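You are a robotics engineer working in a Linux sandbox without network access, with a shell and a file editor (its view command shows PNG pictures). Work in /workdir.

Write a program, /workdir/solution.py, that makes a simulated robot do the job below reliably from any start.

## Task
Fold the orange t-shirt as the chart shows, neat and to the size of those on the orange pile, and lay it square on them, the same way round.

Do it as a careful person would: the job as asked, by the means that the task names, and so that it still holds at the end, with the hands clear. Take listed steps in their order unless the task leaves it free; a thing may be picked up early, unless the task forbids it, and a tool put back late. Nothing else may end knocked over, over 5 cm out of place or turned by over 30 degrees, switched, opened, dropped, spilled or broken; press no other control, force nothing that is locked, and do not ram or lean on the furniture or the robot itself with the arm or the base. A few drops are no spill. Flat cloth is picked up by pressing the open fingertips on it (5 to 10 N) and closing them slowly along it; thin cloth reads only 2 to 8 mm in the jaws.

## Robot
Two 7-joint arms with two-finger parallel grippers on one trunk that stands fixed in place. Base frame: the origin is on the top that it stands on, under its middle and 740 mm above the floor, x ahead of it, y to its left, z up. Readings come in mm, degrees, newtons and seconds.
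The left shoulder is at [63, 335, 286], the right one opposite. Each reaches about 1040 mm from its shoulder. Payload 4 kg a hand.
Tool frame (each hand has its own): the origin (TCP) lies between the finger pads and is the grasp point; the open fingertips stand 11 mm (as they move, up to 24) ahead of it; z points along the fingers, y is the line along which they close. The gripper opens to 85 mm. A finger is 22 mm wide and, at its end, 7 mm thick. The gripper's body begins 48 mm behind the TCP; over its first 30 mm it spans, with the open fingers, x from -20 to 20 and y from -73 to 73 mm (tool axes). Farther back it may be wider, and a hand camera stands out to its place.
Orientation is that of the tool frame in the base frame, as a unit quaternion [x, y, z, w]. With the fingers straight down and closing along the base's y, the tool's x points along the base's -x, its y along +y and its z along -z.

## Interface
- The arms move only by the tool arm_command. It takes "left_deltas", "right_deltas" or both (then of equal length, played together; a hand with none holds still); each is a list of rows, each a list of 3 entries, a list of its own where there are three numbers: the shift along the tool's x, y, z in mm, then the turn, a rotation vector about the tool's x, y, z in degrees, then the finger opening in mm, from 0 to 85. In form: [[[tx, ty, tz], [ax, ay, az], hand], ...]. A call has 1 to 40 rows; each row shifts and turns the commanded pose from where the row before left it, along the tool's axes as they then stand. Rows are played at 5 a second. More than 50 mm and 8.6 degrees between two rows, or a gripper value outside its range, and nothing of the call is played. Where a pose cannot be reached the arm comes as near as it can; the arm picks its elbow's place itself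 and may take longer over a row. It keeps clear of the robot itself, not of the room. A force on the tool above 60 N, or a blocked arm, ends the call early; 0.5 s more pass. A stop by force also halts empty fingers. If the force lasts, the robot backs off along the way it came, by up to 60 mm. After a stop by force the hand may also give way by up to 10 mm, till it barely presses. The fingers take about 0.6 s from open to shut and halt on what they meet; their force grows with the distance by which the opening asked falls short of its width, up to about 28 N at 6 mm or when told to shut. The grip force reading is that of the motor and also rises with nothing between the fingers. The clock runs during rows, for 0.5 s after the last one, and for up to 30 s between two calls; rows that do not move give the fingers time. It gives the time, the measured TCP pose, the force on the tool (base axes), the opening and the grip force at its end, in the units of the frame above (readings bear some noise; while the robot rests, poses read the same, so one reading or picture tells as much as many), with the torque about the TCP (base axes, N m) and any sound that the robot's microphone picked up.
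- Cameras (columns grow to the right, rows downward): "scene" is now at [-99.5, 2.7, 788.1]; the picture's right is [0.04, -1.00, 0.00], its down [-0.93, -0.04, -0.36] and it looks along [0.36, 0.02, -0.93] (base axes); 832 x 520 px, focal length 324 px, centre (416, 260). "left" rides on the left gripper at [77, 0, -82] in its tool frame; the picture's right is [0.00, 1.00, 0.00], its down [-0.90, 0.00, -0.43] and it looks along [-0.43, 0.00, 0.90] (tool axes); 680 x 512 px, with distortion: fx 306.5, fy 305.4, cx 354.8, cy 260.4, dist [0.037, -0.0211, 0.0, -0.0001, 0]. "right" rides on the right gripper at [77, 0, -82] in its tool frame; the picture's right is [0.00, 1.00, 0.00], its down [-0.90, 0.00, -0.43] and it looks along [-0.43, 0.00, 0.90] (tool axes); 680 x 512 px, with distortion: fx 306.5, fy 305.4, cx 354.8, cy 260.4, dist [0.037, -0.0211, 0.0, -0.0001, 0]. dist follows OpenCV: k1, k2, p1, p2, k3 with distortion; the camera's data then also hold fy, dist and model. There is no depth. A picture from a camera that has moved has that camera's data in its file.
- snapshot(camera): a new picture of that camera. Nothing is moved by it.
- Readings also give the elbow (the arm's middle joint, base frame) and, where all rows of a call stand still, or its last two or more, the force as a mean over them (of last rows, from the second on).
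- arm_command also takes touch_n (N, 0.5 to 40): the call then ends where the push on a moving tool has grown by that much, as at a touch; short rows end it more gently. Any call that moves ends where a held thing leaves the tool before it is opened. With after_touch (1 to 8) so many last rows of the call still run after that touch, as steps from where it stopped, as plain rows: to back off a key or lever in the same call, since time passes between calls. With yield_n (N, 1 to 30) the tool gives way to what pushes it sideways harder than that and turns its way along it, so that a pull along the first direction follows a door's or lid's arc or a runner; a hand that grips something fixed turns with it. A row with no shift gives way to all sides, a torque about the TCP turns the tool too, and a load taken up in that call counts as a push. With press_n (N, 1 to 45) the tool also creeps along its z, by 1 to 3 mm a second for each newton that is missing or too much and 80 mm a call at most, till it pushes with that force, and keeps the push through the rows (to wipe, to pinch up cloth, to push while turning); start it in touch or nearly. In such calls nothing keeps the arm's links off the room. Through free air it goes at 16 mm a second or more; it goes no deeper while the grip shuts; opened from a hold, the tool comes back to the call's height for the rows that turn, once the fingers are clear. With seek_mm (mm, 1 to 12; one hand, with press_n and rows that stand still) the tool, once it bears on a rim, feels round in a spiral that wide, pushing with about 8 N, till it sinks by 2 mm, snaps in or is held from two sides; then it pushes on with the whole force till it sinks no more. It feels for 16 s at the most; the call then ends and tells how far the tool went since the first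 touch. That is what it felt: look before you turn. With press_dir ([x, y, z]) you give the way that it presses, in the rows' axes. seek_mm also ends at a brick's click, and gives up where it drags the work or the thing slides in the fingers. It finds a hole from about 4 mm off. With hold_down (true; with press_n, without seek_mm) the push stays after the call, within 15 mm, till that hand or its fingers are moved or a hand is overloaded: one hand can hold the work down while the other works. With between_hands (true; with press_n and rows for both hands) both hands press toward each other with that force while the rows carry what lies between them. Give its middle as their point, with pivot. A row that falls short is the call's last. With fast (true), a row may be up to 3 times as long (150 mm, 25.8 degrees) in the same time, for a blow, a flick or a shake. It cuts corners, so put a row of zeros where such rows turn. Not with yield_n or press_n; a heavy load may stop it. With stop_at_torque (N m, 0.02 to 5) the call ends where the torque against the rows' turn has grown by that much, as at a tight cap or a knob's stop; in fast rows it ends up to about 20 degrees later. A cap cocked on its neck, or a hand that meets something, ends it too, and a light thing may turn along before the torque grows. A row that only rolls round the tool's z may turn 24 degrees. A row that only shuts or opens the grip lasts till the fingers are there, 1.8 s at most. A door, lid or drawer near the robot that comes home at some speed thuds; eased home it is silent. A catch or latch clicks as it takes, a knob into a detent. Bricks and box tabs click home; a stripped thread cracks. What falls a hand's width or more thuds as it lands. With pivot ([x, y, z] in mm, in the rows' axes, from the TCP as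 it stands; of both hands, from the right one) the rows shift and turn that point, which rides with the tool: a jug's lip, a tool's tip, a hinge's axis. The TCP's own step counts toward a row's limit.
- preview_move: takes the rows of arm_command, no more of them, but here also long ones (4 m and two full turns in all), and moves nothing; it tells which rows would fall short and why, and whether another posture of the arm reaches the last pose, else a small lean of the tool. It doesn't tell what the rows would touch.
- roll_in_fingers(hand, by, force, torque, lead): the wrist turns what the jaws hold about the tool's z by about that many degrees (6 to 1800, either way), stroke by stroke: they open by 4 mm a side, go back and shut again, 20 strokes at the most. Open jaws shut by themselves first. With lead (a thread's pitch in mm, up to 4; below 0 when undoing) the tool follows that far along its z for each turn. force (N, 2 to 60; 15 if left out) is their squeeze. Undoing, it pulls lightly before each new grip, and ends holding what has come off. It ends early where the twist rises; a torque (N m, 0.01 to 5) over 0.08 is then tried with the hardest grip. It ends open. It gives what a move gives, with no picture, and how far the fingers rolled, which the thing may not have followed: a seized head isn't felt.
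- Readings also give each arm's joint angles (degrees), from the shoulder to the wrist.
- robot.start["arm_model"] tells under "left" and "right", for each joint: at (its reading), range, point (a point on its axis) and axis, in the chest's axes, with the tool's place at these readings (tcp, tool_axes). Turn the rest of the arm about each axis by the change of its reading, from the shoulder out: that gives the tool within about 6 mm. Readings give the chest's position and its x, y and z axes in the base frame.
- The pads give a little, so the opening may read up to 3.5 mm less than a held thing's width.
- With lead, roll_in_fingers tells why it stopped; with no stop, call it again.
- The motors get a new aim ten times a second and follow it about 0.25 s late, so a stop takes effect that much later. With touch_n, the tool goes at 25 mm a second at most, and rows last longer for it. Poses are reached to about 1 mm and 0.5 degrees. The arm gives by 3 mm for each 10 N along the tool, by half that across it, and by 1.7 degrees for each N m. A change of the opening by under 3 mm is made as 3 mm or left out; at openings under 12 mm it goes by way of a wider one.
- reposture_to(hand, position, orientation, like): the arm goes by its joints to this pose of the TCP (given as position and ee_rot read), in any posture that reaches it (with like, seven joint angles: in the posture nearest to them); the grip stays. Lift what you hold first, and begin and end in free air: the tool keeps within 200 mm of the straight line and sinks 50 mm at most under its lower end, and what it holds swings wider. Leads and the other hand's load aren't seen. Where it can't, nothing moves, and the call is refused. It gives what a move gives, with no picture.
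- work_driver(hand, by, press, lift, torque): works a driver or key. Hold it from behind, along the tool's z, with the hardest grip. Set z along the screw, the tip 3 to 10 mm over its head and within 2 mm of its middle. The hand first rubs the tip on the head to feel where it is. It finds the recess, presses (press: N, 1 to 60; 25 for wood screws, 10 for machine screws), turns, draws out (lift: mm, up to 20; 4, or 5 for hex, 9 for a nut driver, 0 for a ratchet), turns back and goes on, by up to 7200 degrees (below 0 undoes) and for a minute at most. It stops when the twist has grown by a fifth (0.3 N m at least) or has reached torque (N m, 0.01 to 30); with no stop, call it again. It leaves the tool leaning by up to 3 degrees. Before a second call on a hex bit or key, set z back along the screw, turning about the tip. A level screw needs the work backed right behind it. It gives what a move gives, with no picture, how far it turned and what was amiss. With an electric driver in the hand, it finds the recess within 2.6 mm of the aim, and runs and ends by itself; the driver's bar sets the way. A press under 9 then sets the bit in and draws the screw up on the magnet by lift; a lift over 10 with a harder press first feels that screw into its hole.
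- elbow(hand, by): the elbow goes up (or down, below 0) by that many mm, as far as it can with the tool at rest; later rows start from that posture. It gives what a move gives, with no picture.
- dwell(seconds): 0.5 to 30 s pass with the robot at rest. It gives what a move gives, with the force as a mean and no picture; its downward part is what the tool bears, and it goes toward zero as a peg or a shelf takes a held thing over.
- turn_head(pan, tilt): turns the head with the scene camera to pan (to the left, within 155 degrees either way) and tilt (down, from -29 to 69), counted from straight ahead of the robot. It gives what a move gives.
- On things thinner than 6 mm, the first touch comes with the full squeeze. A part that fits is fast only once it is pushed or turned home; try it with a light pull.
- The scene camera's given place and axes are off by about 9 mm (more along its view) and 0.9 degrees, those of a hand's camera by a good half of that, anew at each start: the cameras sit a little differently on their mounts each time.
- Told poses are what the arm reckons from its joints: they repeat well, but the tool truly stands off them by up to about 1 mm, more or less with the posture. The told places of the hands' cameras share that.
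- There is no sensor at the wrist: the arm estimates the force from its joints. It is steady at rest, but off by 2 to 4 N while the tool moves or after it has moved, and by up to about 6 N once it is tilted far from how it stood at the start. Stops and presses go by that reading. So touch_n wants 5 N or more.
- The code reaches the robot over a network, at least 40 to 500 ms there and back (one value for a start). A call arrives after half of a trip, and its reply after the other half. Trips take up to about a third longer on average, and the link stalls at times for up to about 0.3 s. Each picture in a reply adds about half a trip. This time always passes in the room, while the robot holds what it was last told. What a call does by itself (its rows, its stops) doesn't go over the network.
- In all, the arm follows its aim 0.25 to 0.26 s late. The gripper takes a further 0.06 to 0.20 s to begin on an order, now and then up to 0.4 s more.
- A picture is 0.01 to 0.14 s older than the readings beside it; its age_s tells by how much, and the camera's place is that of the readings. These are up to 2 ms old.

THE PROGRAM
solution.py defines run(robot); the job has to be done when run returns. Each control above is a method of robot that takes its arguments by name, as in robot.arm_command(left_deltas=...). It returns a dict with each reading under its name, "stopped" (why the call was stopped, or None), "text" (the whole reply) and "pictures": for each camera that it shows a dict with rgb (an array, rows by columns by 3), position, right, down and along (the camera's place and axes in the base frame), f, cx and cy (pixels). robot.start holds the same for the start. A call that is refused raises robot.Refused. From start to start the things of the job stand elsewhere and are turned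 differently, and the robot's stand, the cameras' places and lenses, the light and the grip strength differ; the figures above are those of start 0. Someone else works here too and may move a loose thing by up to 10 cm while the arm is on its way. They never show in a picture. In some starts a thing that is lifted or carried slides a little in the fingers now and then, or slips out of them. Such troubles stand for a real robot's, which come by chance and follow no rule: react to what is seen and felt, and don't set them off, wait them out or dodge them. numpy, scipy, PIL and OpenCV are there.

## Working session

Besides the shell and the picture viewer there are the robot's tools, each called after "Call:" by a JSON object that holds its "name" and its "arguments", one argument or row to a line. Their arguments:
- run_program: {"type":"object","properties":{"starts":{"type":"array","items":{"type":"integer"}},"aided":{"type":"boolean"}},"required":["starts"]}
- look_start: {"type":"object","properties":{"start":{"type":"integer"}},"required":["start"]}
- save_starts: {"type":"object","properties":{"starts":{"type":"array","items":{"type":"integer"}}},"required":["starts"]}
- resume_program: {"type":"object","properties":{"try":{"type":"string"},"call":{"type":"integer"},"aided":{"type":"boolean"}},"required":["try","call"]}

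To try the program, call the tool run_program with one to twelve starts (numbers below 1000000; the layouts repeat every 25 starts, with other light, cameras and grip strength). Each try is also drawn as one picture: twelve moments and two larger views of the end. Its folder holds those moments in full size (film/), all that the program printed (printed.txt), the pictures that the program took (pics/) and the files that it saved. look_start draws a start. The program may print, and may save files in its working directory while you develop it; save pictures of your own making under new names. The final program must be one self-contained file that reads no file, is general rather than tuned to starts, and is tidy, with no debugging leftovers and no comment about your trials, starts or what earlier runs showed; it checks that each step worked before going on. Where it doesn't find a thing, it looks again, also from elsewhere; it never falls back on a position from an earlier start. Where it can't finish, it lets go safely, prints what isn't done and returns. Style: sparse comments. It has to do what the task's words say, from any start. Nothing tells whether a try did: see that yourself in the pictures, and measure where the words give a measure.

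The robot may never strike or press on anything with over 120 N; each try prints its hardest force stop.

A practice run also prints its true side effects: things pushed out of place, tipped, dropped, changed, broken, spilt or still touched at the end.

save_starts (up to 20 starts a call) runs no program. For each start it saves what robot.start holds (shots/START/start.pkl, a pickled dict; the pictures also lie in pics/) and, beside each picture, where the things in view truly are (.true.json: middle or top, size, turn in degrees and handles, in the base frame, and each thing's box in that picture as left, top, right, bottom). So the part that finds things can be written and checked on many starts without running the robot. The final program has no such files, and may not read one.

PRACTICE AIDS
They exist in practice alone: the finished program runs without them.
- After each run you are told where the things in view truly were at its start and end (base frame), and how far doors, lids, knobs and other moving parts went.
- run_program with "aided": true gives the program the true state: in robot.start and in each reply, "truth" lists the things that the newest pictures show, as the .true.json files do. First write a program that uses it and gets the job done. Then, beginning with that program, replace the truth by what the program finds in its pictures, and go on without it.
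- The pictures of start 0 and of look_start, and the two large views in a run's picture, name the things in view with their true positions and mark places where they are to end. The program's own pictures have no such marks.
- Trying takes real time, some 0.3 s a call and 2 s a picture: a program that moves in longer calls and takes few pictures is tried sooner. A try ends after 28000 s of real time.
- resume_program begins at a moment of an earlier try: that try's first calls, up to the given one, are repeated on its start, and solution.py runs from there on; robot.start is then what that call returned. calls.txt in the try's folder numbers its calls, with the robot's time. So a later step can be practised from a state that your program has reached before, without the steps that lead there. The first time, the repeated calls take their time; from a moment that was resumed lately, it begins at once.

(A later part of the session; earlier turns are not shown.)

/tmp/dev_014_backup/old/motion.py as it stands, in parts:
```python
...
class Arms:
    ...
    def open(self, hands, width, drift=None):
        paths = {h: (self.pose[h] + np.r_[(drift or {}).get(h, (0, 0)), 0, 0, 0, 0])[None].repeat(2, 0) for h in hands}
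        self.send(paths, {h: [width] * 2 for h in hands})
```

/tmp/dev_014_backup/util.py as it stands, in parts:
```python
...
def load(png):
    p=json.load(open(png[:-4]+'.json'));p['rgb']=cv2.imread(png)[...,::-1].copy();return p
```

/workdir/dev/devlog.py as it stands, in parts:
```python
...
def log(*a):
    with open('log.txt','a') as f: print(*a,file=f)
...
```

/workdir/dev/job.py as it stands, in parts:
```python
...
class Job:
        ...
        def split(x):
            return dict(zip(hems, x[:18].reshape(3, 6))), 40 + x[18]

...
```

View /workdir/pics/t.png

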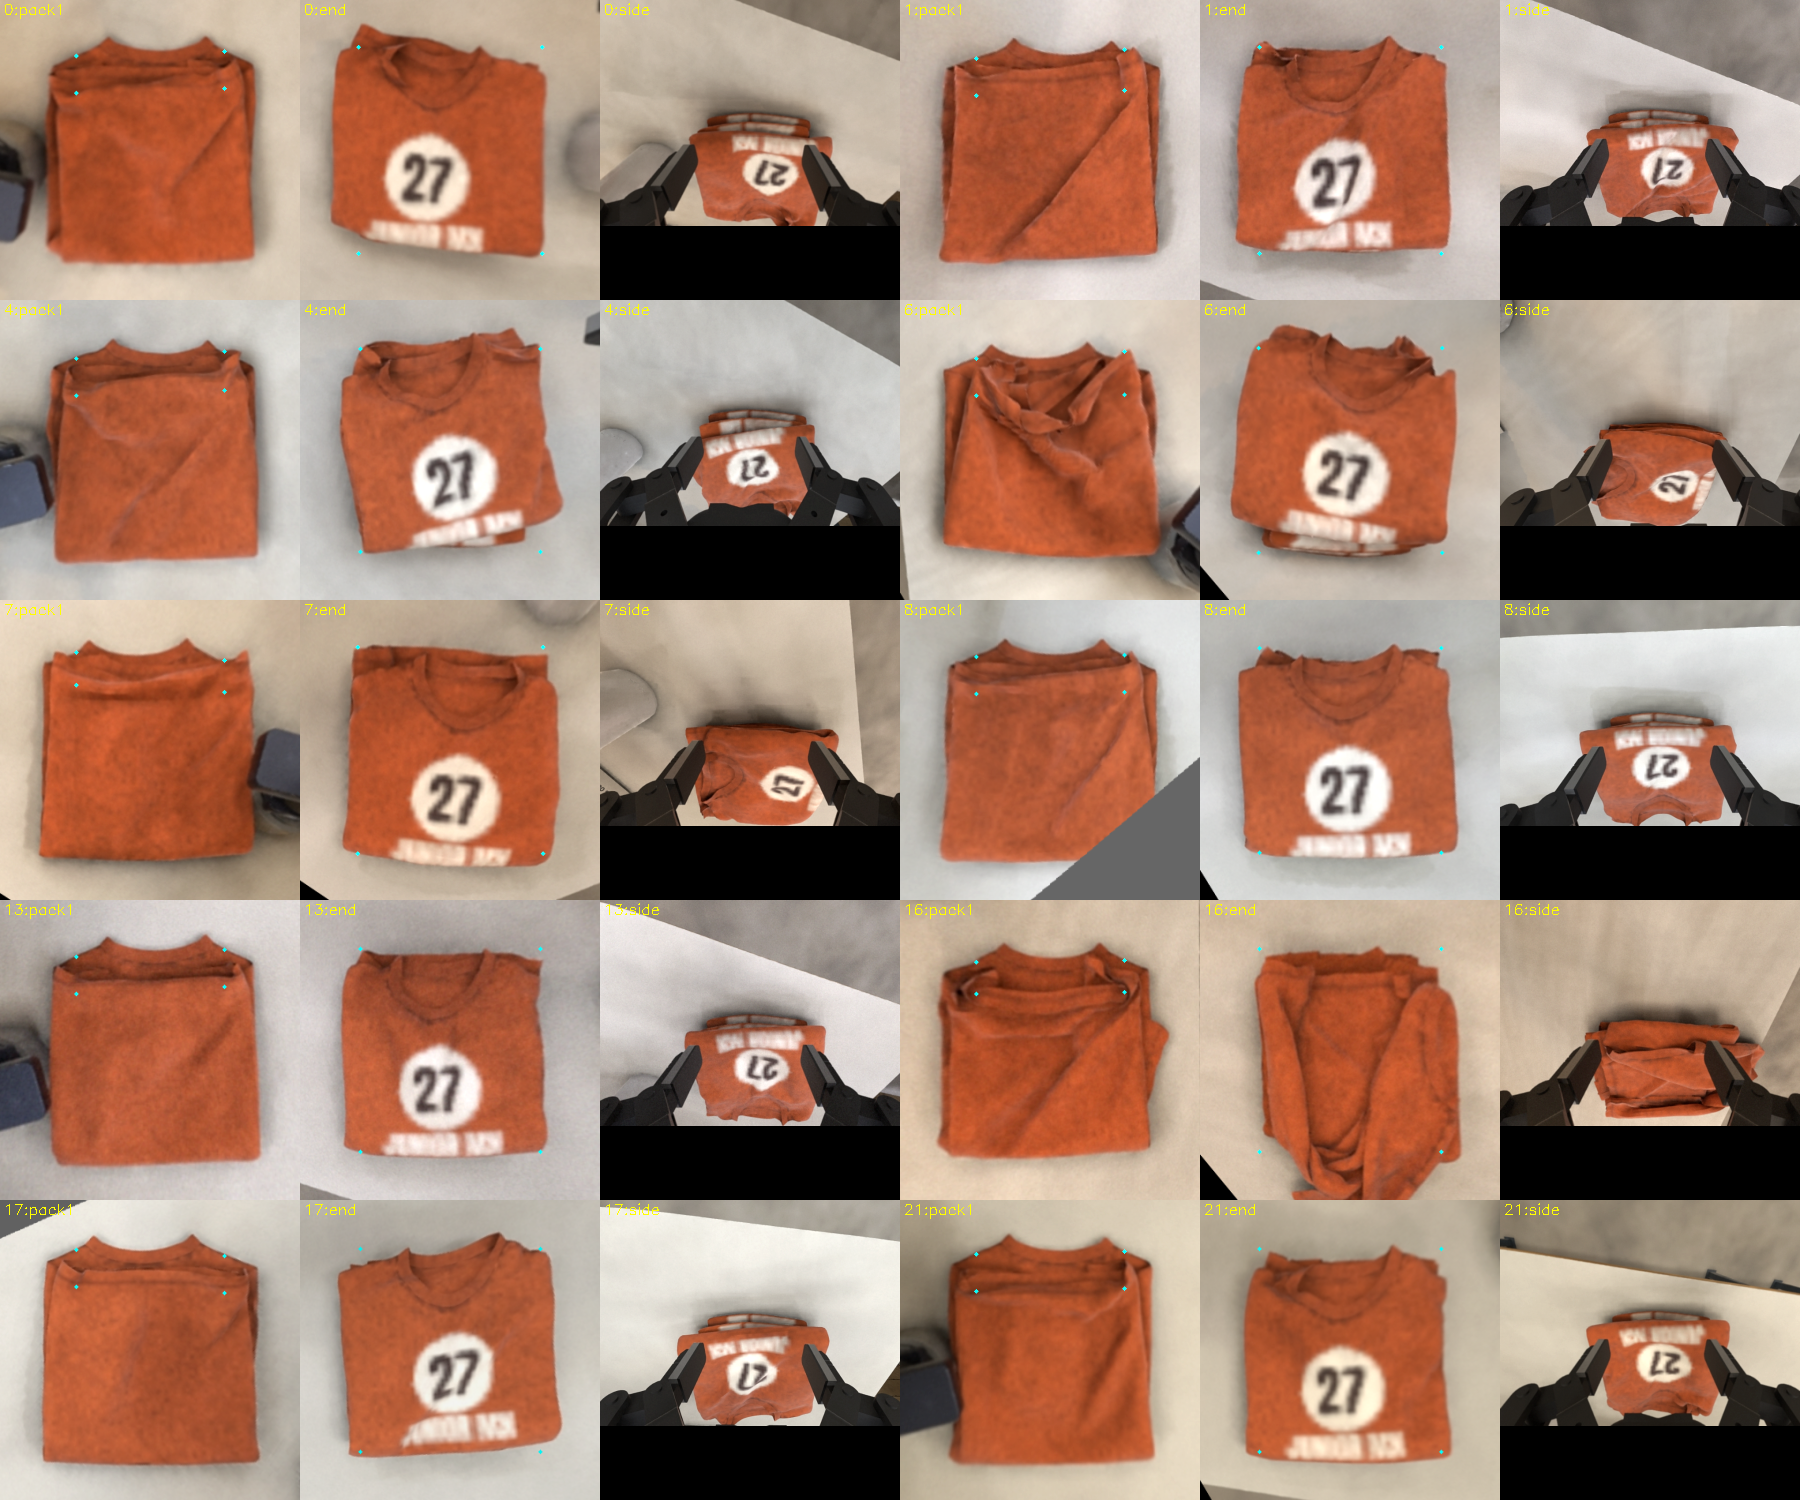

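```bash
cd /workdir && cat > dev/fin.py <<'E'
import sys,re,numpy as np,json,os
# fin.py run starts tags : truth in the pile's frame
L=json.load(open('/workdir/dev/layouts.json'))
for s in sys.argv[2].split(','):
    f=f'/workdir/runs/{sys.argv[1]}_start{s}/log.txt'
    if not os.path.exists(f): continue
    for l in open(f):
        m=re.match(r'## (\w+) t=\S+ (\[\[.*?\]\]) (\[.*?\]) top (\S+) c (.*)',l)
        if not m or m[1] not in sys.argv[3].split(','): continue
        own,neck,top,c=np.array(eval(m[2])),np.array(eval(m[3])),m[4],np.array(eval(m[5]))
        l=L[str(int(s)%25)]; mid=np.array(l['pile']); a=np.radians(l['pyaw']+90); u=np.array([np.cos(a),np.sin(a)])
        v=np.array([-u[1],u[0]]); g=lambda P:' '.join('(%d,%d,%d)'%((p[:2]-mid)@u,(p[:2]-mid)@v,p[2]) for p in P)
        print(s,m[1],'top',top,'hem',g(own[:2]),'cuff',g(own[2:]),'neck',g([neck]),'box',g(c))
E
python3 dev/fin.py 018 0,1,4,6,7,8,13,17,21 end; python3 - <<'E'
import json
d=json.load(open('/workdir/shots/8/pics/000_scene.true.json')) if True else 0
print(json.dumps(d)[:3000])
E
ls runs/018_start8 runs/018_start8/film; grep -E "survey|pile err|^pile" runs/018_start{0,1,4,6,7,8,13,17,21}/log.txt | cut -c1-250
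```

```text
0 end top 79.0 hem (128,53,56) (98,-55,59) cuff (30,-68,51) (10,36,46) neck (109,16,48) box (-115,-87,62) (94,-103,51) (146,96,48) (-84,135,30)
1 end top 76.0 hem (112,47,57) (104,-49,54) cuff (22,-26,47) (-34,21,46) neck (106,13,52) box (-111,-99,60) (105,-99,54) (127,100,43) (-101,131,44)
4 end top 78.0 hem (95,49,58) (133,-35,49) cuff (59,-63,51) (-25,0,47) neck (109,21,50) box (-75,-121,47) (143,-82,37) (114,99,54) (-114,98,53)
6 end top 86.0 hem (134,39,55) (109,-56,75) cuff (20,-85,56) (10,89,50) neck (101,-21,67) box (79,-111,70) (148,83,35) (-72,133,30) (-105,-97,56)
7 end top 77.0 hem (109,67,67) (99,-58,57) cuff (-33,-40,47) (20,100,49) neck (95,-20,50) box (108,-112,44) (117,108,48) (-110,121,39) (-125,-105,40)
8 end top 76.0 hem (86,47,54) (102,-51,57) cuff (19,-51,49) (13,52,46) neck (96,6,51) box (-111,-118,52) (110,-102,51) (111,96,49) (-108,120,36)
13 end top 78.0 hem (82,41,51) (107,-58,55) cuff (28,-57,56) (-18,11,46) neck (100,7,54) box (-113,-103,55) (105,-108,41) (113,96,59) (-110,120,32)
17 end top 74.0 hem (91,58,50) (114,-56,53) cuff (8,-37,51) (-12,75,51) neck (114,-4,51) box (-102,-119,48) (115,-109,46) (89,123,57) (-116,115,48)
21 end top 76.0 hem (87,37,57) (95,-57,58) cuff (25,-56,53) (-30,8,46) neck (97,4,56) box (-121,-105,54) (102,-102,50) (115,88,54) (-116,118,37)
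{"time_s": 0.0, "things": [{"name": "orange t-shirt", "centre": [333.0, -274.0, 23.0], "corners": [[307.0, -57.0, 2.0], [214.0, -333.0, 28.0], [338.0, -385.0, 12.0], [520.0, -147.0, 3.0]], "top_z": 104.0, "own_corners": [[307.0, -57.0, 2.0], [559.0, -266.0, 2.0], [314.0, -379.0, 1.0], [242.0, -335.0, 1.0]], "lies_open": 0.38, "neck": [319.0, -339.0, 35.0], "box": [349, 206, 500, 320]}, {"name": "folded orange t-shirt", "centre": [589.0, -475.0, 31.0], "size": [215.0, 244.0, 21.0], "yaw": 134.0, "tilt": 0, "foot_top_z": [21.0, 41.0], "box": [420, 133, 524, 206]}, {"name": "folded orange t-shirt", "centre": [592.0, -475.0, 10.0], "size": [215.0, 244.0, 21.0], "yaw": 131.0, "tilt": 0, "foot_top_z": [-2.0, 22.0], "box": [418, 168, 499, 210]}, {"name": "folding chart", "centre": [161.0, -632.0, 133.0], "size": [420.0, 193.0, 265.0], "yaw": 144.0, "tilt": 0, "foot_top_z": [0.0, 265.0], "box": [580, 130, 744, 386]}]}
runs/018_start8:
calls.txt
film
film.png
log.txt
o_drag.png
o_end.png
o_flat.png
o_half.png
o_hang_l.png
o_hang_r.png
o_laid_l.png
o_laid_r.png
o_pack1.png
o_pile0.png
o_pile1.png
o_raw1l.png
o_raw1r.png
o_side.png
o_start.png
o_strip.png
o_up1l.png
o_up1r.png
o_votes.png
pics
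printed.txt
solution.py

runs/018_start8/film:
00_0s.png
01_21s.png
02_45s.png
03_99s.png
04_109s.png
05_135s.png
06_150s.png
07_177s.png
08_189s.png
09_218s.png
10_259s.png
11_315s.png
runs/018_start0/log.txt:survey hand right [4.6, -1.8, 6.3, -0.2, 0.1, -0.1] [-0.7, -0.8, 1.1, 0.0, 0.1, 0.0] scene [-2.6, -4.8, 4.1, 0.7, -0.5, -0.3] top 34.4 pile [114,-534] -163.2 [233,207] [-39,6] edge -382 179.9 clutter [[-263,-113],[-273,-213],[
runs/018_start0/log.txt:   pile err [-1,-1] -1.2
runs/018_start0/log.txt:pile [115,-534] -163.1 [233,207]
runs/018_start1/log.txt:survey hand right [0.5, 2.7, -3.4, -0.5, 0.0, 0.0] [0.1, 1.9, -0.2, -0.1, 0.3, 0.0] scene [4.7, 3.4, 17.3, -1.0, 0.4, 0.1] top 37.6 pile [573,-407] -115.2 [233,207] [-39,6] edge -333 -135.3 clutter [[-72,-462],[79,-623],[3,-54
runs/018_start1/log.txt:   pile err [-1,0] -1.2
runs/018_start1/log.txt:pile [573,-408] -115.5 [233,206]
runs/018_start4/log.txt:survey hand right [4.5, 1.1, -8.0, 0.0, 0.1, -0.1] [-1.2, 5.5, 4.7, -0.4, 0.1, -0.2] scene [1.3, 0.5, 6.0, -0.1, 0.1, 0.2] top 36.2 pile [147,-612] -156.1 [231,204] [-39,6] edge -429 179.8 clutter [[-159,-281],[-159,-177],[-16
runs/018_start4/log.txt:   pile err [1,-1] -1.1
runs/018_start4/log.txt:pile [147,-612] -156.0 [231,204]
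runs/018_start4/log.txt:pile [147,-612] -156.0 [231,204]
runs/018_start6/log.txt:survey hand right [-4.1, 1.7, 3.6, -0.1, -0.0, -0.2] [3.3, -2.2, 2.1, 0.2, 0.3, 0.1] scene [1.6, 1.0, 7.9, -0.3, 0.1, 0.2] top 34.5 pile [438,-374] -136.9 [231,207] [-39,5] edge -329 -135.1 clutter [[57,-575],[-22,-507],[-183,
runs/018_start6/log.txt:   pile err [0,-1] -0.9
runs/018_start6/log.txt:pile [438,-374] -137.0 [232,207]
runs/018_start7/log.txt:survey hand right [-1.2, -0.8, 4.4, 0.0, 0.2, -0.3] [-0.9, -4.3, -3.7, 0.3, -0.0, 0.2] scene [1.7, -1.7, 1.4, 0.2, 0.2, 0.6] top 33.3 pile [210,-549] 158.5 [235,210] [-39,5] edge -430 179.9 clutter [[-207,-535],[-209,-444],[-2
runs/018_start7/log.txt:   pile err [0,0] -0.5
runs/018_start7/log.txt:pile [210,-549] 158.5 [234,210]
runs/018_start8/log.txt:survey hand right [-1.6, -2.8, 4.8, -0.1, 0.3, 0.4] [-0.5, 1.5, 2.1, 0.2, 0.1, 0.2] scene [-3.4, -0.5, -11.6, 0.5, -0.1, -0.0] top 35.5 pile [587,-474] -136.6 [232,207] [-40,6] edge -333 -135.0 clutter [[41,-547]] 1
runs/018_start8/log.txt:   pile err [0,-2] -0.6
runs/018_start8/log.txt:pile [587,-474] -136.6 [232,207]
runs/018_start13/log.txt:survey hand right [3.7, -2.5, 1.3, -0.0, 0.3, 0.3] [3.0, 0.7, -4.1, -0.1, 0.3, -0.0] scene [-0.2, -1.7, -6.3, 0.3, 0.1, -0.4] top 37.6 pile [216,-555] -162.0 [230,204] [-39,6] edge -430 179.9 clutter [[-184,-267],[-181,-163],
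runs/018_start13/log.txt:   pile err [-2,-1] -1.0
runs/018_start13/log.txt:pile [216,-555] -162.0 [230,204]
runs/018_start17/log.txt:survey hand right [1.9, -1.3, -2.1, 0.0, 0.2, -0.6] [-2.1, -1.6, 2.6, 0.1, 0.2, -0.7] scene [-9.8, 3.4, -21.3, 0.1, -0.3, 2.0] top 37.8 pile [622,-530] -130.1 [231,205] [-39,6] edge -331 -135.1 clutter [] 0
runs/018_start17/log.txt:   pile err [0,-2] -1.1
runs/018_start17/log.txt:pile [622,-530] -130.2 [231,205]
runs/018_start21/log.txt:survey hand right [-1.1, 0.8, -3.3, -0.1, 0.1, 0.0] [-2.1, 8.7, 2.5, -0.7, -0.1, -0.3] scene [-0.6, 3.8, 16.1, -0.7, -0.5, 0.7] top 35.1 pile [240,-556] -171.1 [230,207] [-39,5] edge -428 179.9 clutter [[-234,-328],[-231,-231
runs/018_start21/log.txt:   pile err [1,0] -1.1
runs/018_start21/log.txt:pile [240,-556] -171.3 [230,205]
```

View /workdir/runs/018_start8/film.png

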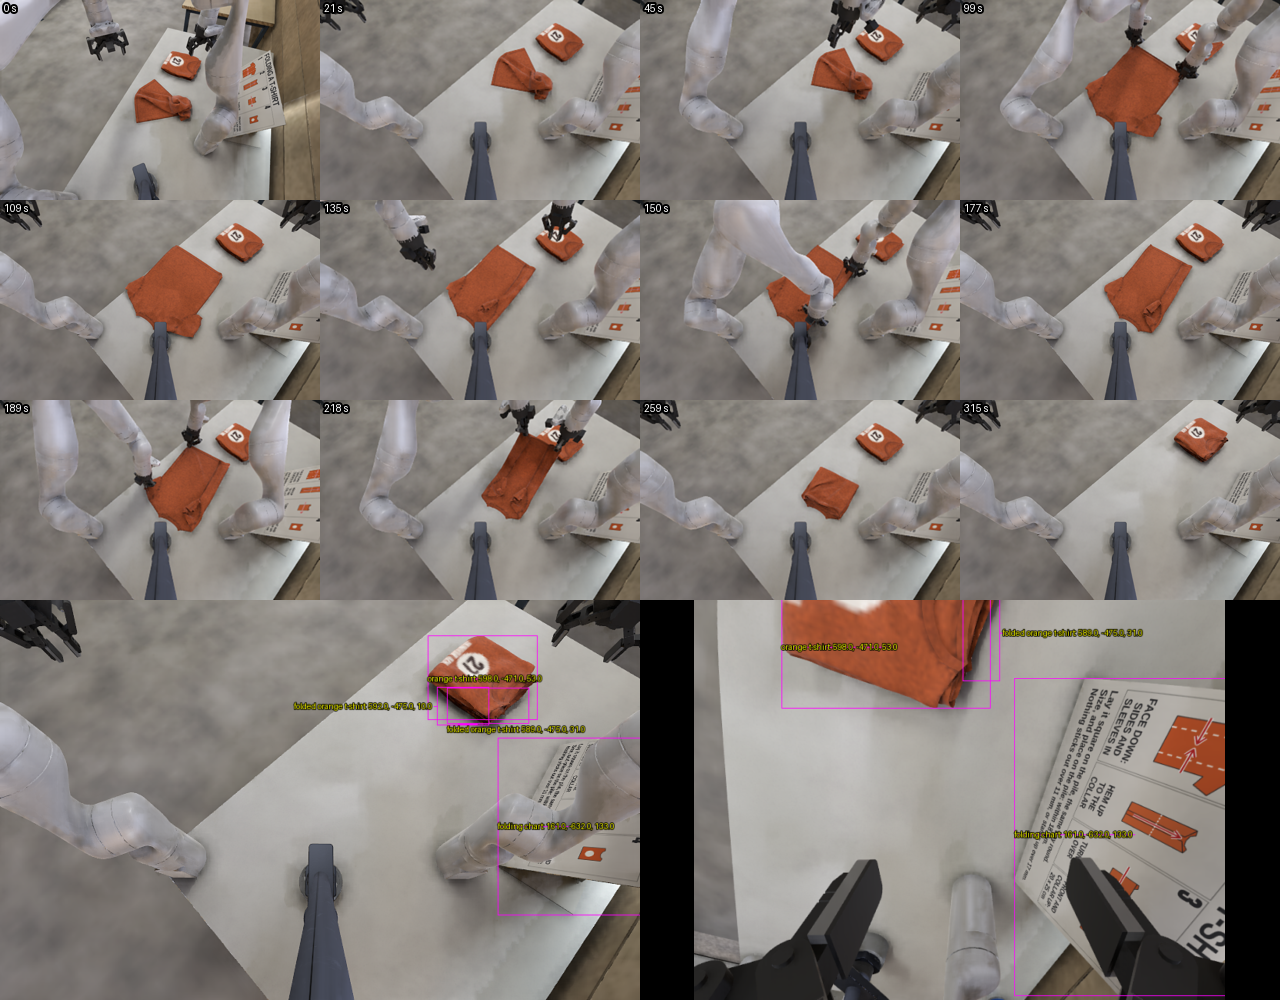

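```bash
cd /workdir && cat dev/old/v017/var.txt; python3 dev/grid.py 018 0,1,4,6,7,8,13,17,21 hang_l,hang_r,laid_l,laid_r 1.0 1 "(0,256,0,340)" && echo ok
```

```text
okcat: dev/old/v017/var.txt: No such file or directory
```

View /workdir/pics/t.png

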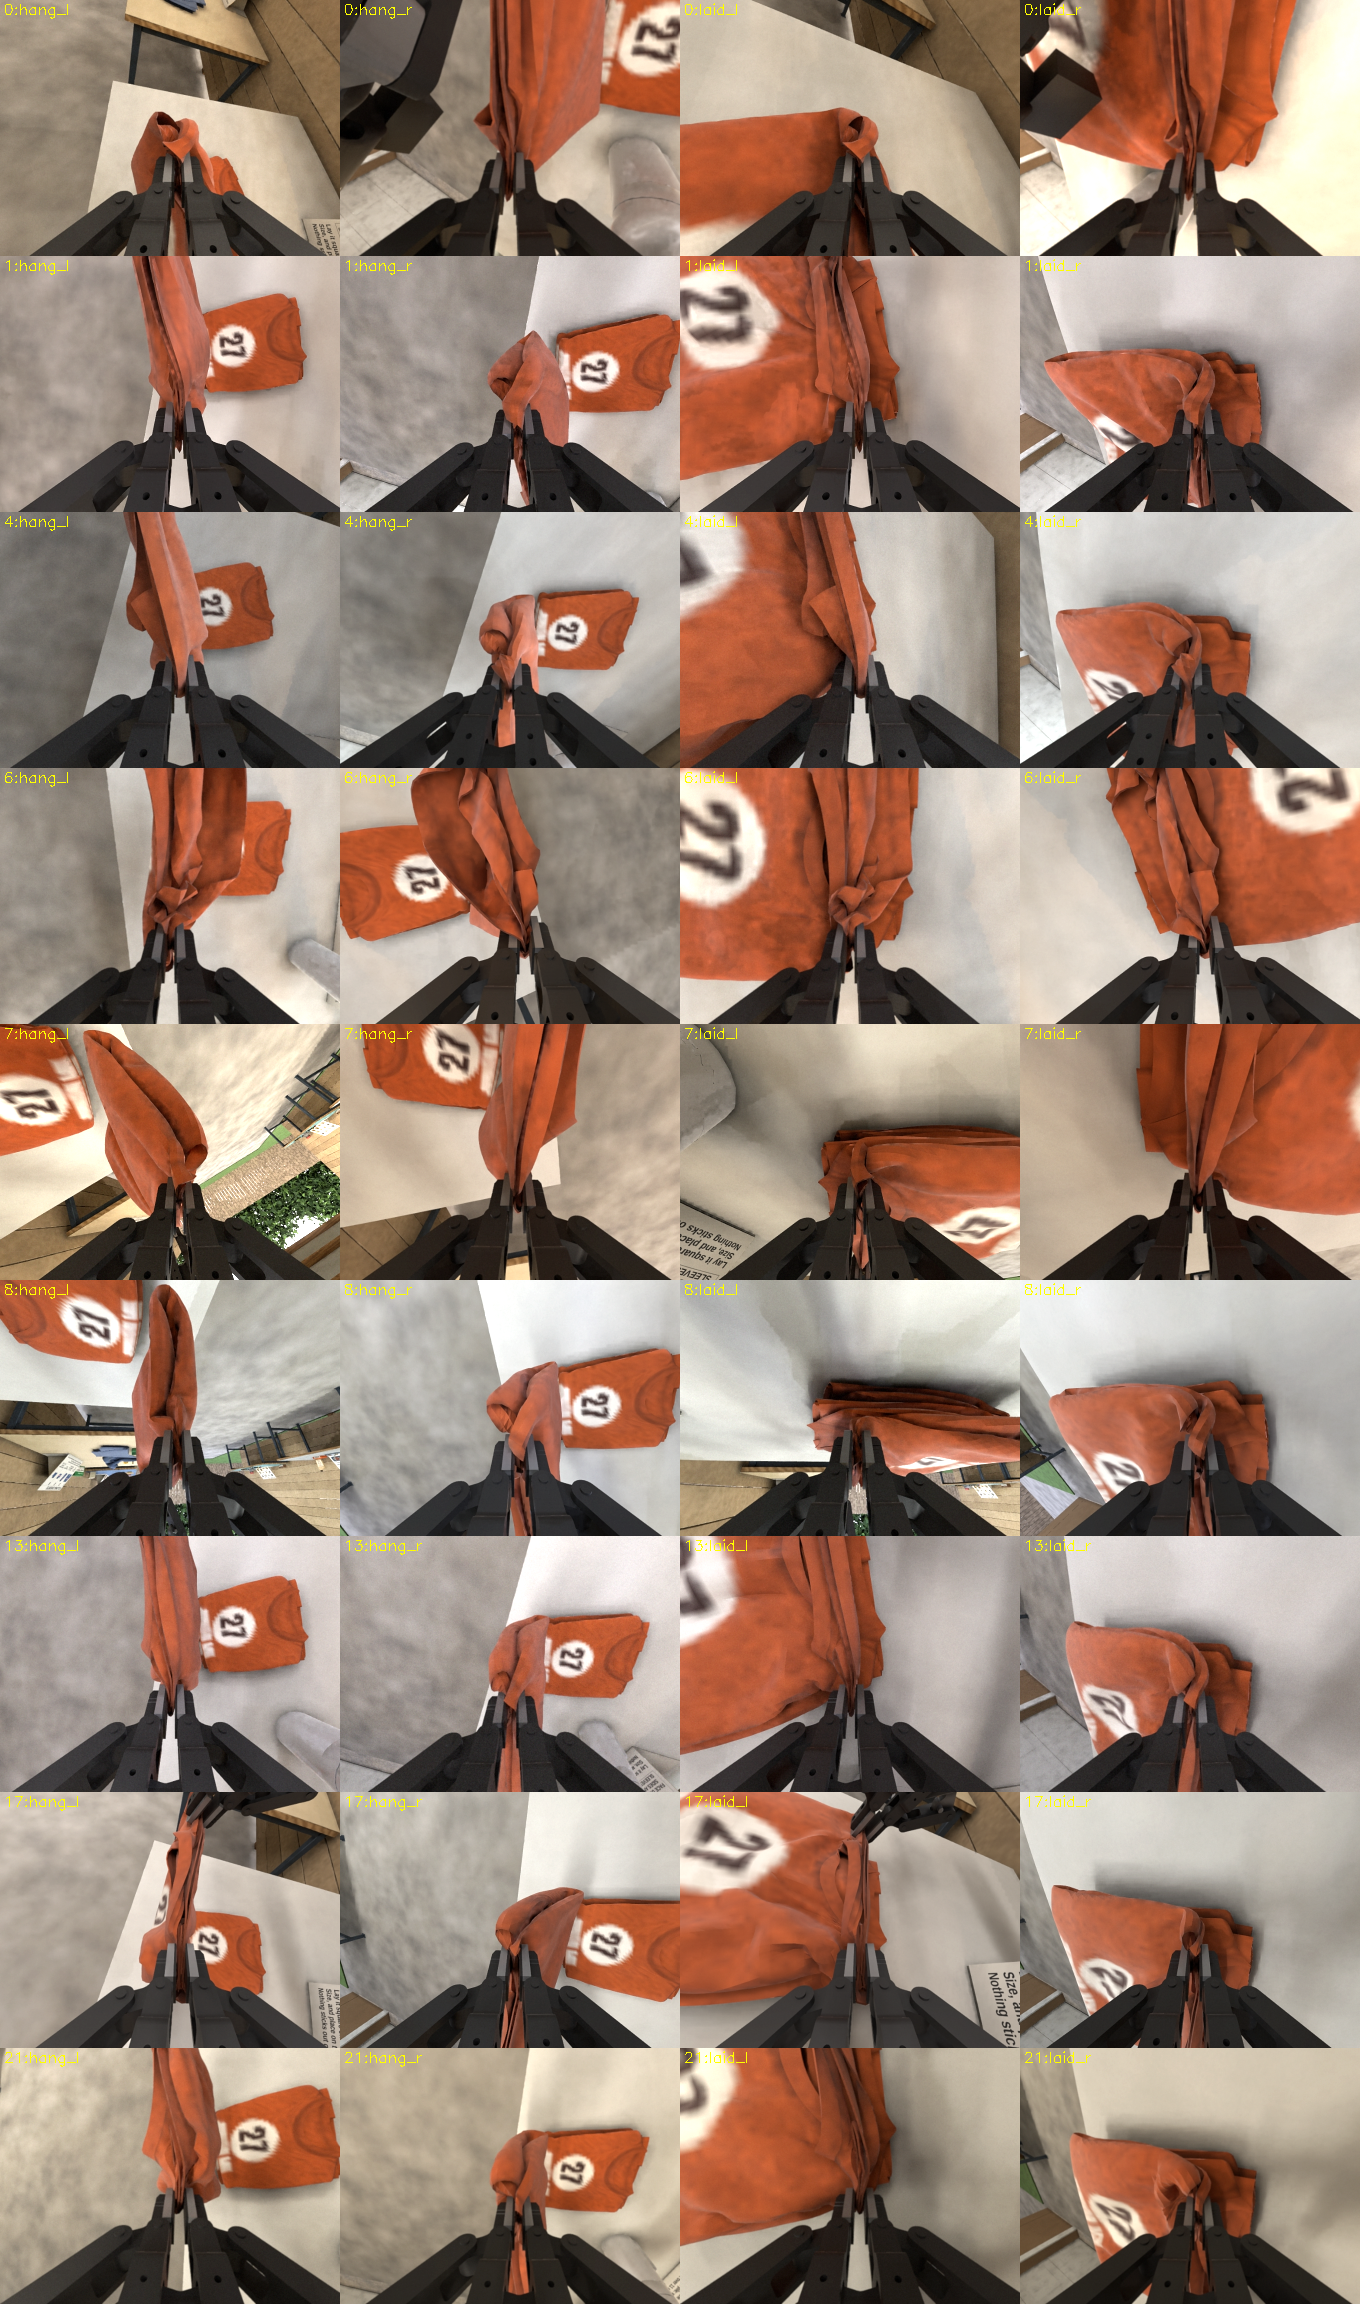

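```bash
cd /workdir && python3 dev/grid.py 018 8,13,21,1,7,17 pile0,end 1.4 2 "(0,340,0,340)" && grep -n "k=\|VAR=" runs/017_start2/solution.py | head; for s in 0 4 17 8; do echo == $s; tail -32 runs/018_start$s/log.txt | grep -v "^##" | cut -c1-200 | head -22; done
```

```text
763:            return fit_box(loop, degrees + 90 * round(wrap(angle(middle - mark) - degrees) / 90))._replace(mark=mark)
783:    k=j%m
818:VAR={'hem': -33, 'k': (36, 52), 'gather': 36, 'lay': ((218, 190), (123, 125), (38, 60), (-8, 22))}
990:            rough.append((move, arms.holds(move._replace(track=move.track[::-2]), 1)[0][0]))
1204:        self.arms.carry(move._replace(track=move.track[-2:]), 22.)
== 0
t=316.1 r=2125  | l [287,293,247,191,-9,-8] e1/0 F[1,1,1] w49.6 | r [198,-129,247,176,2,-7] e0/0 F[1,0,2] w50.0
t=318.6 r=2128  | l [219,158,63,180,-16,-14] e1/0 F[1,0,2] w49.6 | r [65,123,59,191,3,-14] e1/0 F[2,-1,3] w50.0
   elbow left [61,16] 1.5 [16,24,-4,138,-33,33,10]
   elbow right [140,54] 1.8 [82,46,-16,86,14,64,-92]
t=322.9 r=2140  | l [220,159,14,181,-16,-14] e0/0 F[4,2,0] w49.6 | r [66,122,11,191,3,-14] e1/0 F[2,1,3] w50.0
t=325.5 r=2187  | l [223,134,10,181,-16,-14] e1/0 F[1,3,6] w6.8 | r [71,98,8,190,2,-14] e1/0 F[-1,4,7] w7.2
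t=327.4 r=2226  | l [233,92,98,180,-12,-12] e2/0 F[1,2,1] w6.4 | r [79,56,97,190,4,-12] e3/0 F[2,2,1] w6.8
left behind [0.   0.02]
   plan strain 17 row 32/33 R axis at [293,-542,279,100,-16,-52,238,-395,279,107,19,4]
t=331.0 r=2288  | l [290,-64,279,174,-5,-8] e1/0 F[0,1,0] w6.4 | r [137,-75,279,184,8,-8] e1/1 F[2,2,1] w6.8
t=334.3 r=2337  | l [340,-320,281,135,-2,-14] e2/0 F[1,2,0] w4.8 | r [211,-233,279,145,11,-6] e1/0 F[1,2,1] w6.4
t=337.1 r=2397  | l [286,-558,279,97,-17,-55] e1/0 F[1,6,4] w4.4 | r [238,-409,279,106,25,8] e1/0 F[0,-2,2] w6.0
   elbow right [454,117] 3.8 [-38,-27,18,132,-18,67,-14]
t=347.2 r=2546  | l [72,-629,65,97,-25,-54] e10/1 F[4,7,10] w4.4 | r [26,-473,56,107,26,7] e1/1 F[4,-2,4] w6.4
   !! [72,86,-38,27,-15,28,34] [-104,31,41,142,-40,48,108] [72,-629,65,97,-25,-54,26,-473,56,107,26,7] []
   elbow left [61,29] 2.0 [76,83,-16,27,-46,31,44]
   elbow right [107,37] 1.7 [-121,27,17,142,-30,41,93]
t=352.9 r=2669  | l [60,-633,64,97,-26,-54] e2/0 F[3,4,8] w26.4 | r [15,-475,55,107,25,7] e2/1 F[2,0,1] w26.4
t=354.1 r=2691  | l [28,-638,66,97,-34,-62] e2/1 F[5,6,10] w25.2 | r [-23,-487,55,107,25,7] e0/0 F[1,2,0] w26.4
t=356.0 r=2715  | l [89,-481,141,118,-38,-51] e404/43 F[2,4,3] w25.2 | r [34,-486,152,114,22,6] e175/18 F[0,-1,2] w26.4
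   !! [56,66,-32,68,-61,31,50] [-111,6,19,135,-17,59,76] [89,-481,141,118,-38,-51,34,-486,152,114,22,6] ["left hand out of reach, approached as far as the arm can: row 5 (row 5: the arm would meet the
   elbow left [106,61] 1.4 [62,63,-18,68,-74,39,55]
== 4
t=353.4 r=2620  | l [380,479,330,205,0,0] e0/0 F[0,0,1] w26.0 | r [286,-246,381,200,0,0] e1/0 F[0,0,0] w85.2
t=355.1 r=2622  | l [380,479,330,205,0,0] e0/0 F[0,0,1] w26.0 | r [379,-480,331,155,0,0] e2/0 F[-1,0,0] w85.2
take 1400 {'right': '[256,47,18,167,-27,-12]', 'left': '[91,81,16,157,-22,-10]'}
t=360.2 r=2630  | l [217,257,253,178,-12,-6] e2/0 F[1,0,0] w60.1 | r [312,-185,255,161,-15,-7] e2/0 F[0,0,0] w60.1
t=362.2 r=2633  | l [90,82,66,157,-22,-10] e2/1 F[1,-1,-1] w60.1 | r [254,46,68,167,-27,-12] e2/1 F[-2,2,1] w60.1
   elbow left [85,55] 1.2 [34,25,-21,142,-39,25,6]
   elbow right [82,9] 1.7 [52,50,-1,80,-13,77,-59]
t=366.1 r=2641  | l [91,81,18,157,-22,-10] e0/0 F[0,0,1] w60.1 | r [255,46,18,167,-28,-12] e1/1 F[-2,1,1] w60.1
t=369.1 r=2683  | r [246,17,10,167,-28,-12] e3/0 F[-2,2,9] w8.1 | l [83,52,9,156,-22,-10] e2/0 F[1,1,7] w8.1
   plan strain 13 row 4/5 L ball/cap (0, 5) at [77,20,81,157,-30,-20,241,-15,81,167,-30,-10]
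t=371.8 r=2723  | l [76,11,97,157,-30,-19] e3/0 F[2,0,-1] w7.1 | r [240,-23,97,167,-30,-10] e3/0 F[-2,0,1] w7.1
   elbow left [103,22] 1.8 [45,25,-7,136,-59,39,26]
left behind [0.   0.01]
t=378.0 r=2807  | l [185,-190,281,142,-14,-11] e2/0 F[1,0,0] w7.1 | r [330,-272,280,152,-14,-4] e2/0 F[-2,0,0] w6.8
t=381.3 r=2846  | l [258,-460,281,104,3,-29] e1/0 F[2,-2,-1] w6.8 | r [326,-612,281,114,1,1] e2/0 F[-2,4,-1] w6.8
t=387.1 r=2917  | l [55,-551,61,104,-25,-34] e4/1 F[2,-1,-2] w6.8 | r [117,-705,58,114,22,9] e2/0 F[0,2,3] w6.8
   elbow right [99,38] 1.5 [-90,37,14,109,-35,55,62]
t=389.9 r=2953  | r [107,-711,57,114,22,9] e1/0 F[-2,0,-2] w26.0 | l [44,-554,61,104,-25,-34] e2/1 F[2,0,0] w25.7
t=391.1 r=2968  | l [14,-569,61,104,-36,-40] e4/1 F[2,1,2] w26.0 | r [70,-727,58,114,22,9] e0/0 F[-1,1,0] w25.7
t=393.4 r=2984  | l [60,-484,129,115,-38,-34] e467/46 F[2,0,0] w26.0 | r [107,-698,140,119,20,8] e196/18 F[-2,-1,0] w25.7
   !! [64,68,-28,49,-28,47,11] [-87,26,16,107,-28,63,57] [60,-484,129,115,-38,-34,107,-698,140,119,20,8] ["left hand out of reach, approached as far as the arm can: row 4 (row 4: the arm would meet th
   elbow left [72,27] 1.7 [70,65,-9,49,-49,53,19]
== 17
t=293.9 r=1591  | l [416,90,251,217,-6,0] e1/0 F[0,-1,0] w25.9 | r [363,-405,222,201,-10,7] e2/0 F[0,1,-2] w25.9
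t=296.7 r=1594  | l [380,478,331,205,0,0] e1/0 F[1,0,0] w25.9 | r [380,-479,330,155,0,0] e1/0 F[1,0,-2] w25.9
t=302.7 r=1602  | l [380,479,331,205,0,0] e1/0 F[0,-1,0] w25.9 | r [607,-571,319,70,0,0] e2/1 F[1,3,-1] w84.8
t=308.6 r=1611  | l [380,479,330,205,0,0] e1/0 F[0,-1,0] w25.9 | r [635,-490,321,250,0,0] e1/1 F[1,0,-1] w84.8
pile [622,-530] -130.2 [231,205]
t=311.9 r=1617  | l [380,478,330,205,0,0] e0/0 F[0,-1,1] w25.9 | r [351,-195,320,204,0,0] e1/1 F[1,3,1] w84.8
pack [303,-214] -30 [257,241] [107,114] [[65,-84],[72,84]] 50
t=315.3 r=1622  | l [380,479,330,205,0,0] e1/0 F[0,-1,0] w25.9 | r [382,-477,330,155,0,0] e2/1 F[2,1,0] w84.8
take 1333 {'right': '[338,-332,12,60,-16,9]', 'left': '[426,-198,13,70,-20,-1]'}
t=320.4 r=1630  | l [407,107,256,131,-11,-1] e2/1 F[0,0,-1] w50.0 | r [359,-397,231,103,-8,5] e1/0 F[1,1,-1] w50.0
   elbow left [65,37] 1.6 [17,24,-16,84,0,82,17]
t=325.4 r=1636  | l [425,-199,63,70,-19,-1] e1/0 F[0,0,0] w50.0 | r [338,-332,62,60,-16,9] e1/0 F[1,2,-2] w50.0
t=326.5 r=1641  | l [426,-198,14,69,-20,-1] e1/0 F[1,0,0] w50.0 | r [339,-332,12,60,-16,9] e1/0 F[1,0,0] w50.0
t=329.3 r=1683  | r [315,-318,7,60,-15,9] e2/0 F[-1,3,11] w10.1 | l [402,-188,8,70,-20,-2] e3/1 F[1,-3,6] w7.6
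t=331.1 r=1723  | l [368,-162,94,70,-17,0] e6/0 F[-1,0,-1] w6.5 | r [282,-299,97,60,-13,10] e3/0 F[2,2,-1] w7.6
   elbow left [75,12] 1.9 [50,55,-3,56,-11,80,62]
left behind [0. 0.]
t=342.5 r=1955  | l [664,-363,282,150,34,-33] e2/0 F[2,-1,-1] w6.5 | r [785,-467,282,139,20,10] e1/0 F[0,2,-1] w7.2
t=349.3 r=2087  | l [517,-539,63,150,34,-44] e4/0 F[3,1,4] w6.8 | r [642,-638,60,140,14,17] e1/0 F[0,3,2] w7.2
t=351.4 r=2131  | r [636,-647,59,140,14,17] e1/0 F[1,1,0] w26.5 | l [509,-548,63,150,34,-44] e2/0 F[0,0,2] w25.6
t=352.7 r=2155  | l [482,-575,62,150,35,-51] e1/0 F[3,1,2] w25.6 | r [611,-677,60,140,14,17] e1/0 F[2,1,0] w26.5
t=357.1 r=2178  | l [435,-77,262,176,18,-28] e4/0 F[-1,0,1] w25.6 | r [502,-584,265,147,7,9] e1/0 F[1,2,1] w26.5
== 8
pack [253,-153] 147 [246,237] [108,106] [[66,-84],[64,84]] 50
t=256.9 r=1397  | l [380,479,330,205,0,0] e0/0 F[-1,1,1] w26.4 | r [337,-319,380,185,0,0] e1/0 F[-1,2,0] w85.2
t=259.0 r=1400  | l [380,479,330,205,0,0] e0/0 F[-2,1,1] w26.4 | r [381,-476,330,155,0,0] e2/0 F[-1,0,0] w85.2
take 1404 {'right': '[215,-40,14,227,-6,-27]', 'left': '[129,-185,12,67,8,-16]'}
   detour 4
t=264.9 r=1408  | l [181,109,191,115,4,-7] e1/0 F[0,0,1] w50.4 | r [279,-215,190,199,-4,-16] e3/0 F[0,0,1] w50.4
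t=267.8 r=1411  | l [129,-186,63,67,8,-17] e2/0 F[0,0,2] w50.4 | r [216,-40,64,227,-6,-27] e1/0 F[-2,1,-1] w50.4
   elbow left [109,57] 1.5 [75,36,-17,110,45,25,-14]
   elbow right [135,65] 1.6 [55,43,-18,98,16,69,-34]
t=271.9 r=1422  | l [129,-185,13,67,8,-17] e0/0 F[-1,1,2] w50.4 | r [216,-40,15,227,-6,-27] e0/0 F[-1,2,0] w50.4
t=274.5 r=1462  | r [235,-56,9,227,-6,-27] e4/1 F[-2,4,8] w7.9 | l [150,-200,9,68,8,-16] e1/0 F[0,2,7] w7.7
   plan strain 8 row 4/4 pair (9, 15) at [186,-222,100,67,9,-18,272,-76,100,227,-4,-21]
t=277.0 r=1500  | l [186,-221,97,68,9,-18] e3/0 F[1,2,1] w7.2 | r [272,-76,97,227,-4,-21] e3/0 F[-3,-1,0] w7.7
   elbow left [75,49] 1.2 [70,35,-15,102,33,28,4]
left behind [0. 0.]
t=282.4 r=1591  | l [346,-291,281,40,18,-21] e2/0 F[2,1,1] w7.2 | r [488,-205,280,200,2,-4] e0/0 F[-2,2,-2] w7.2
   elbow left [68,45] 1.2 [60,34,-18,68,25,56,57]
t=287.1 r=1668  | l [636,-299,279,-32,34,-16] e1/0 F[1,1,0] w6.5 | r [754,-418,280,124,11,1] e1/0 F[-2,2,-1] w6.7
t=293.0 r=1800  | l [474,-453,61,-36,30,-22] e4/1 F[2,1,4] w6.7 | r [590,-574,58,124,17,15] e2/1 F[0,3,1] w6.7
t=294.5 r=1842  | r [582,-580,57,123,16,15] e1/1 F[-1,2,0] w25.9 | l [465,-460,58,-36,30,-22] e4/1 F[0,1,1] w25.7
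t=295.8 r=1867  | l [435,-487,58,-36,31,-25] e0/0 F[-1,2,1] w25.7 | r [553,-608,56,123,16,15] e1/0 F[0,0,0] w25.9
t=300.0 r=1885  | l [411,-2,274,84,16,-13] e4/1 F[-1,2,1] w25.7 | r [467,-543,259,139,8,8] e1/0 F[0,0,-1] w25.9
```

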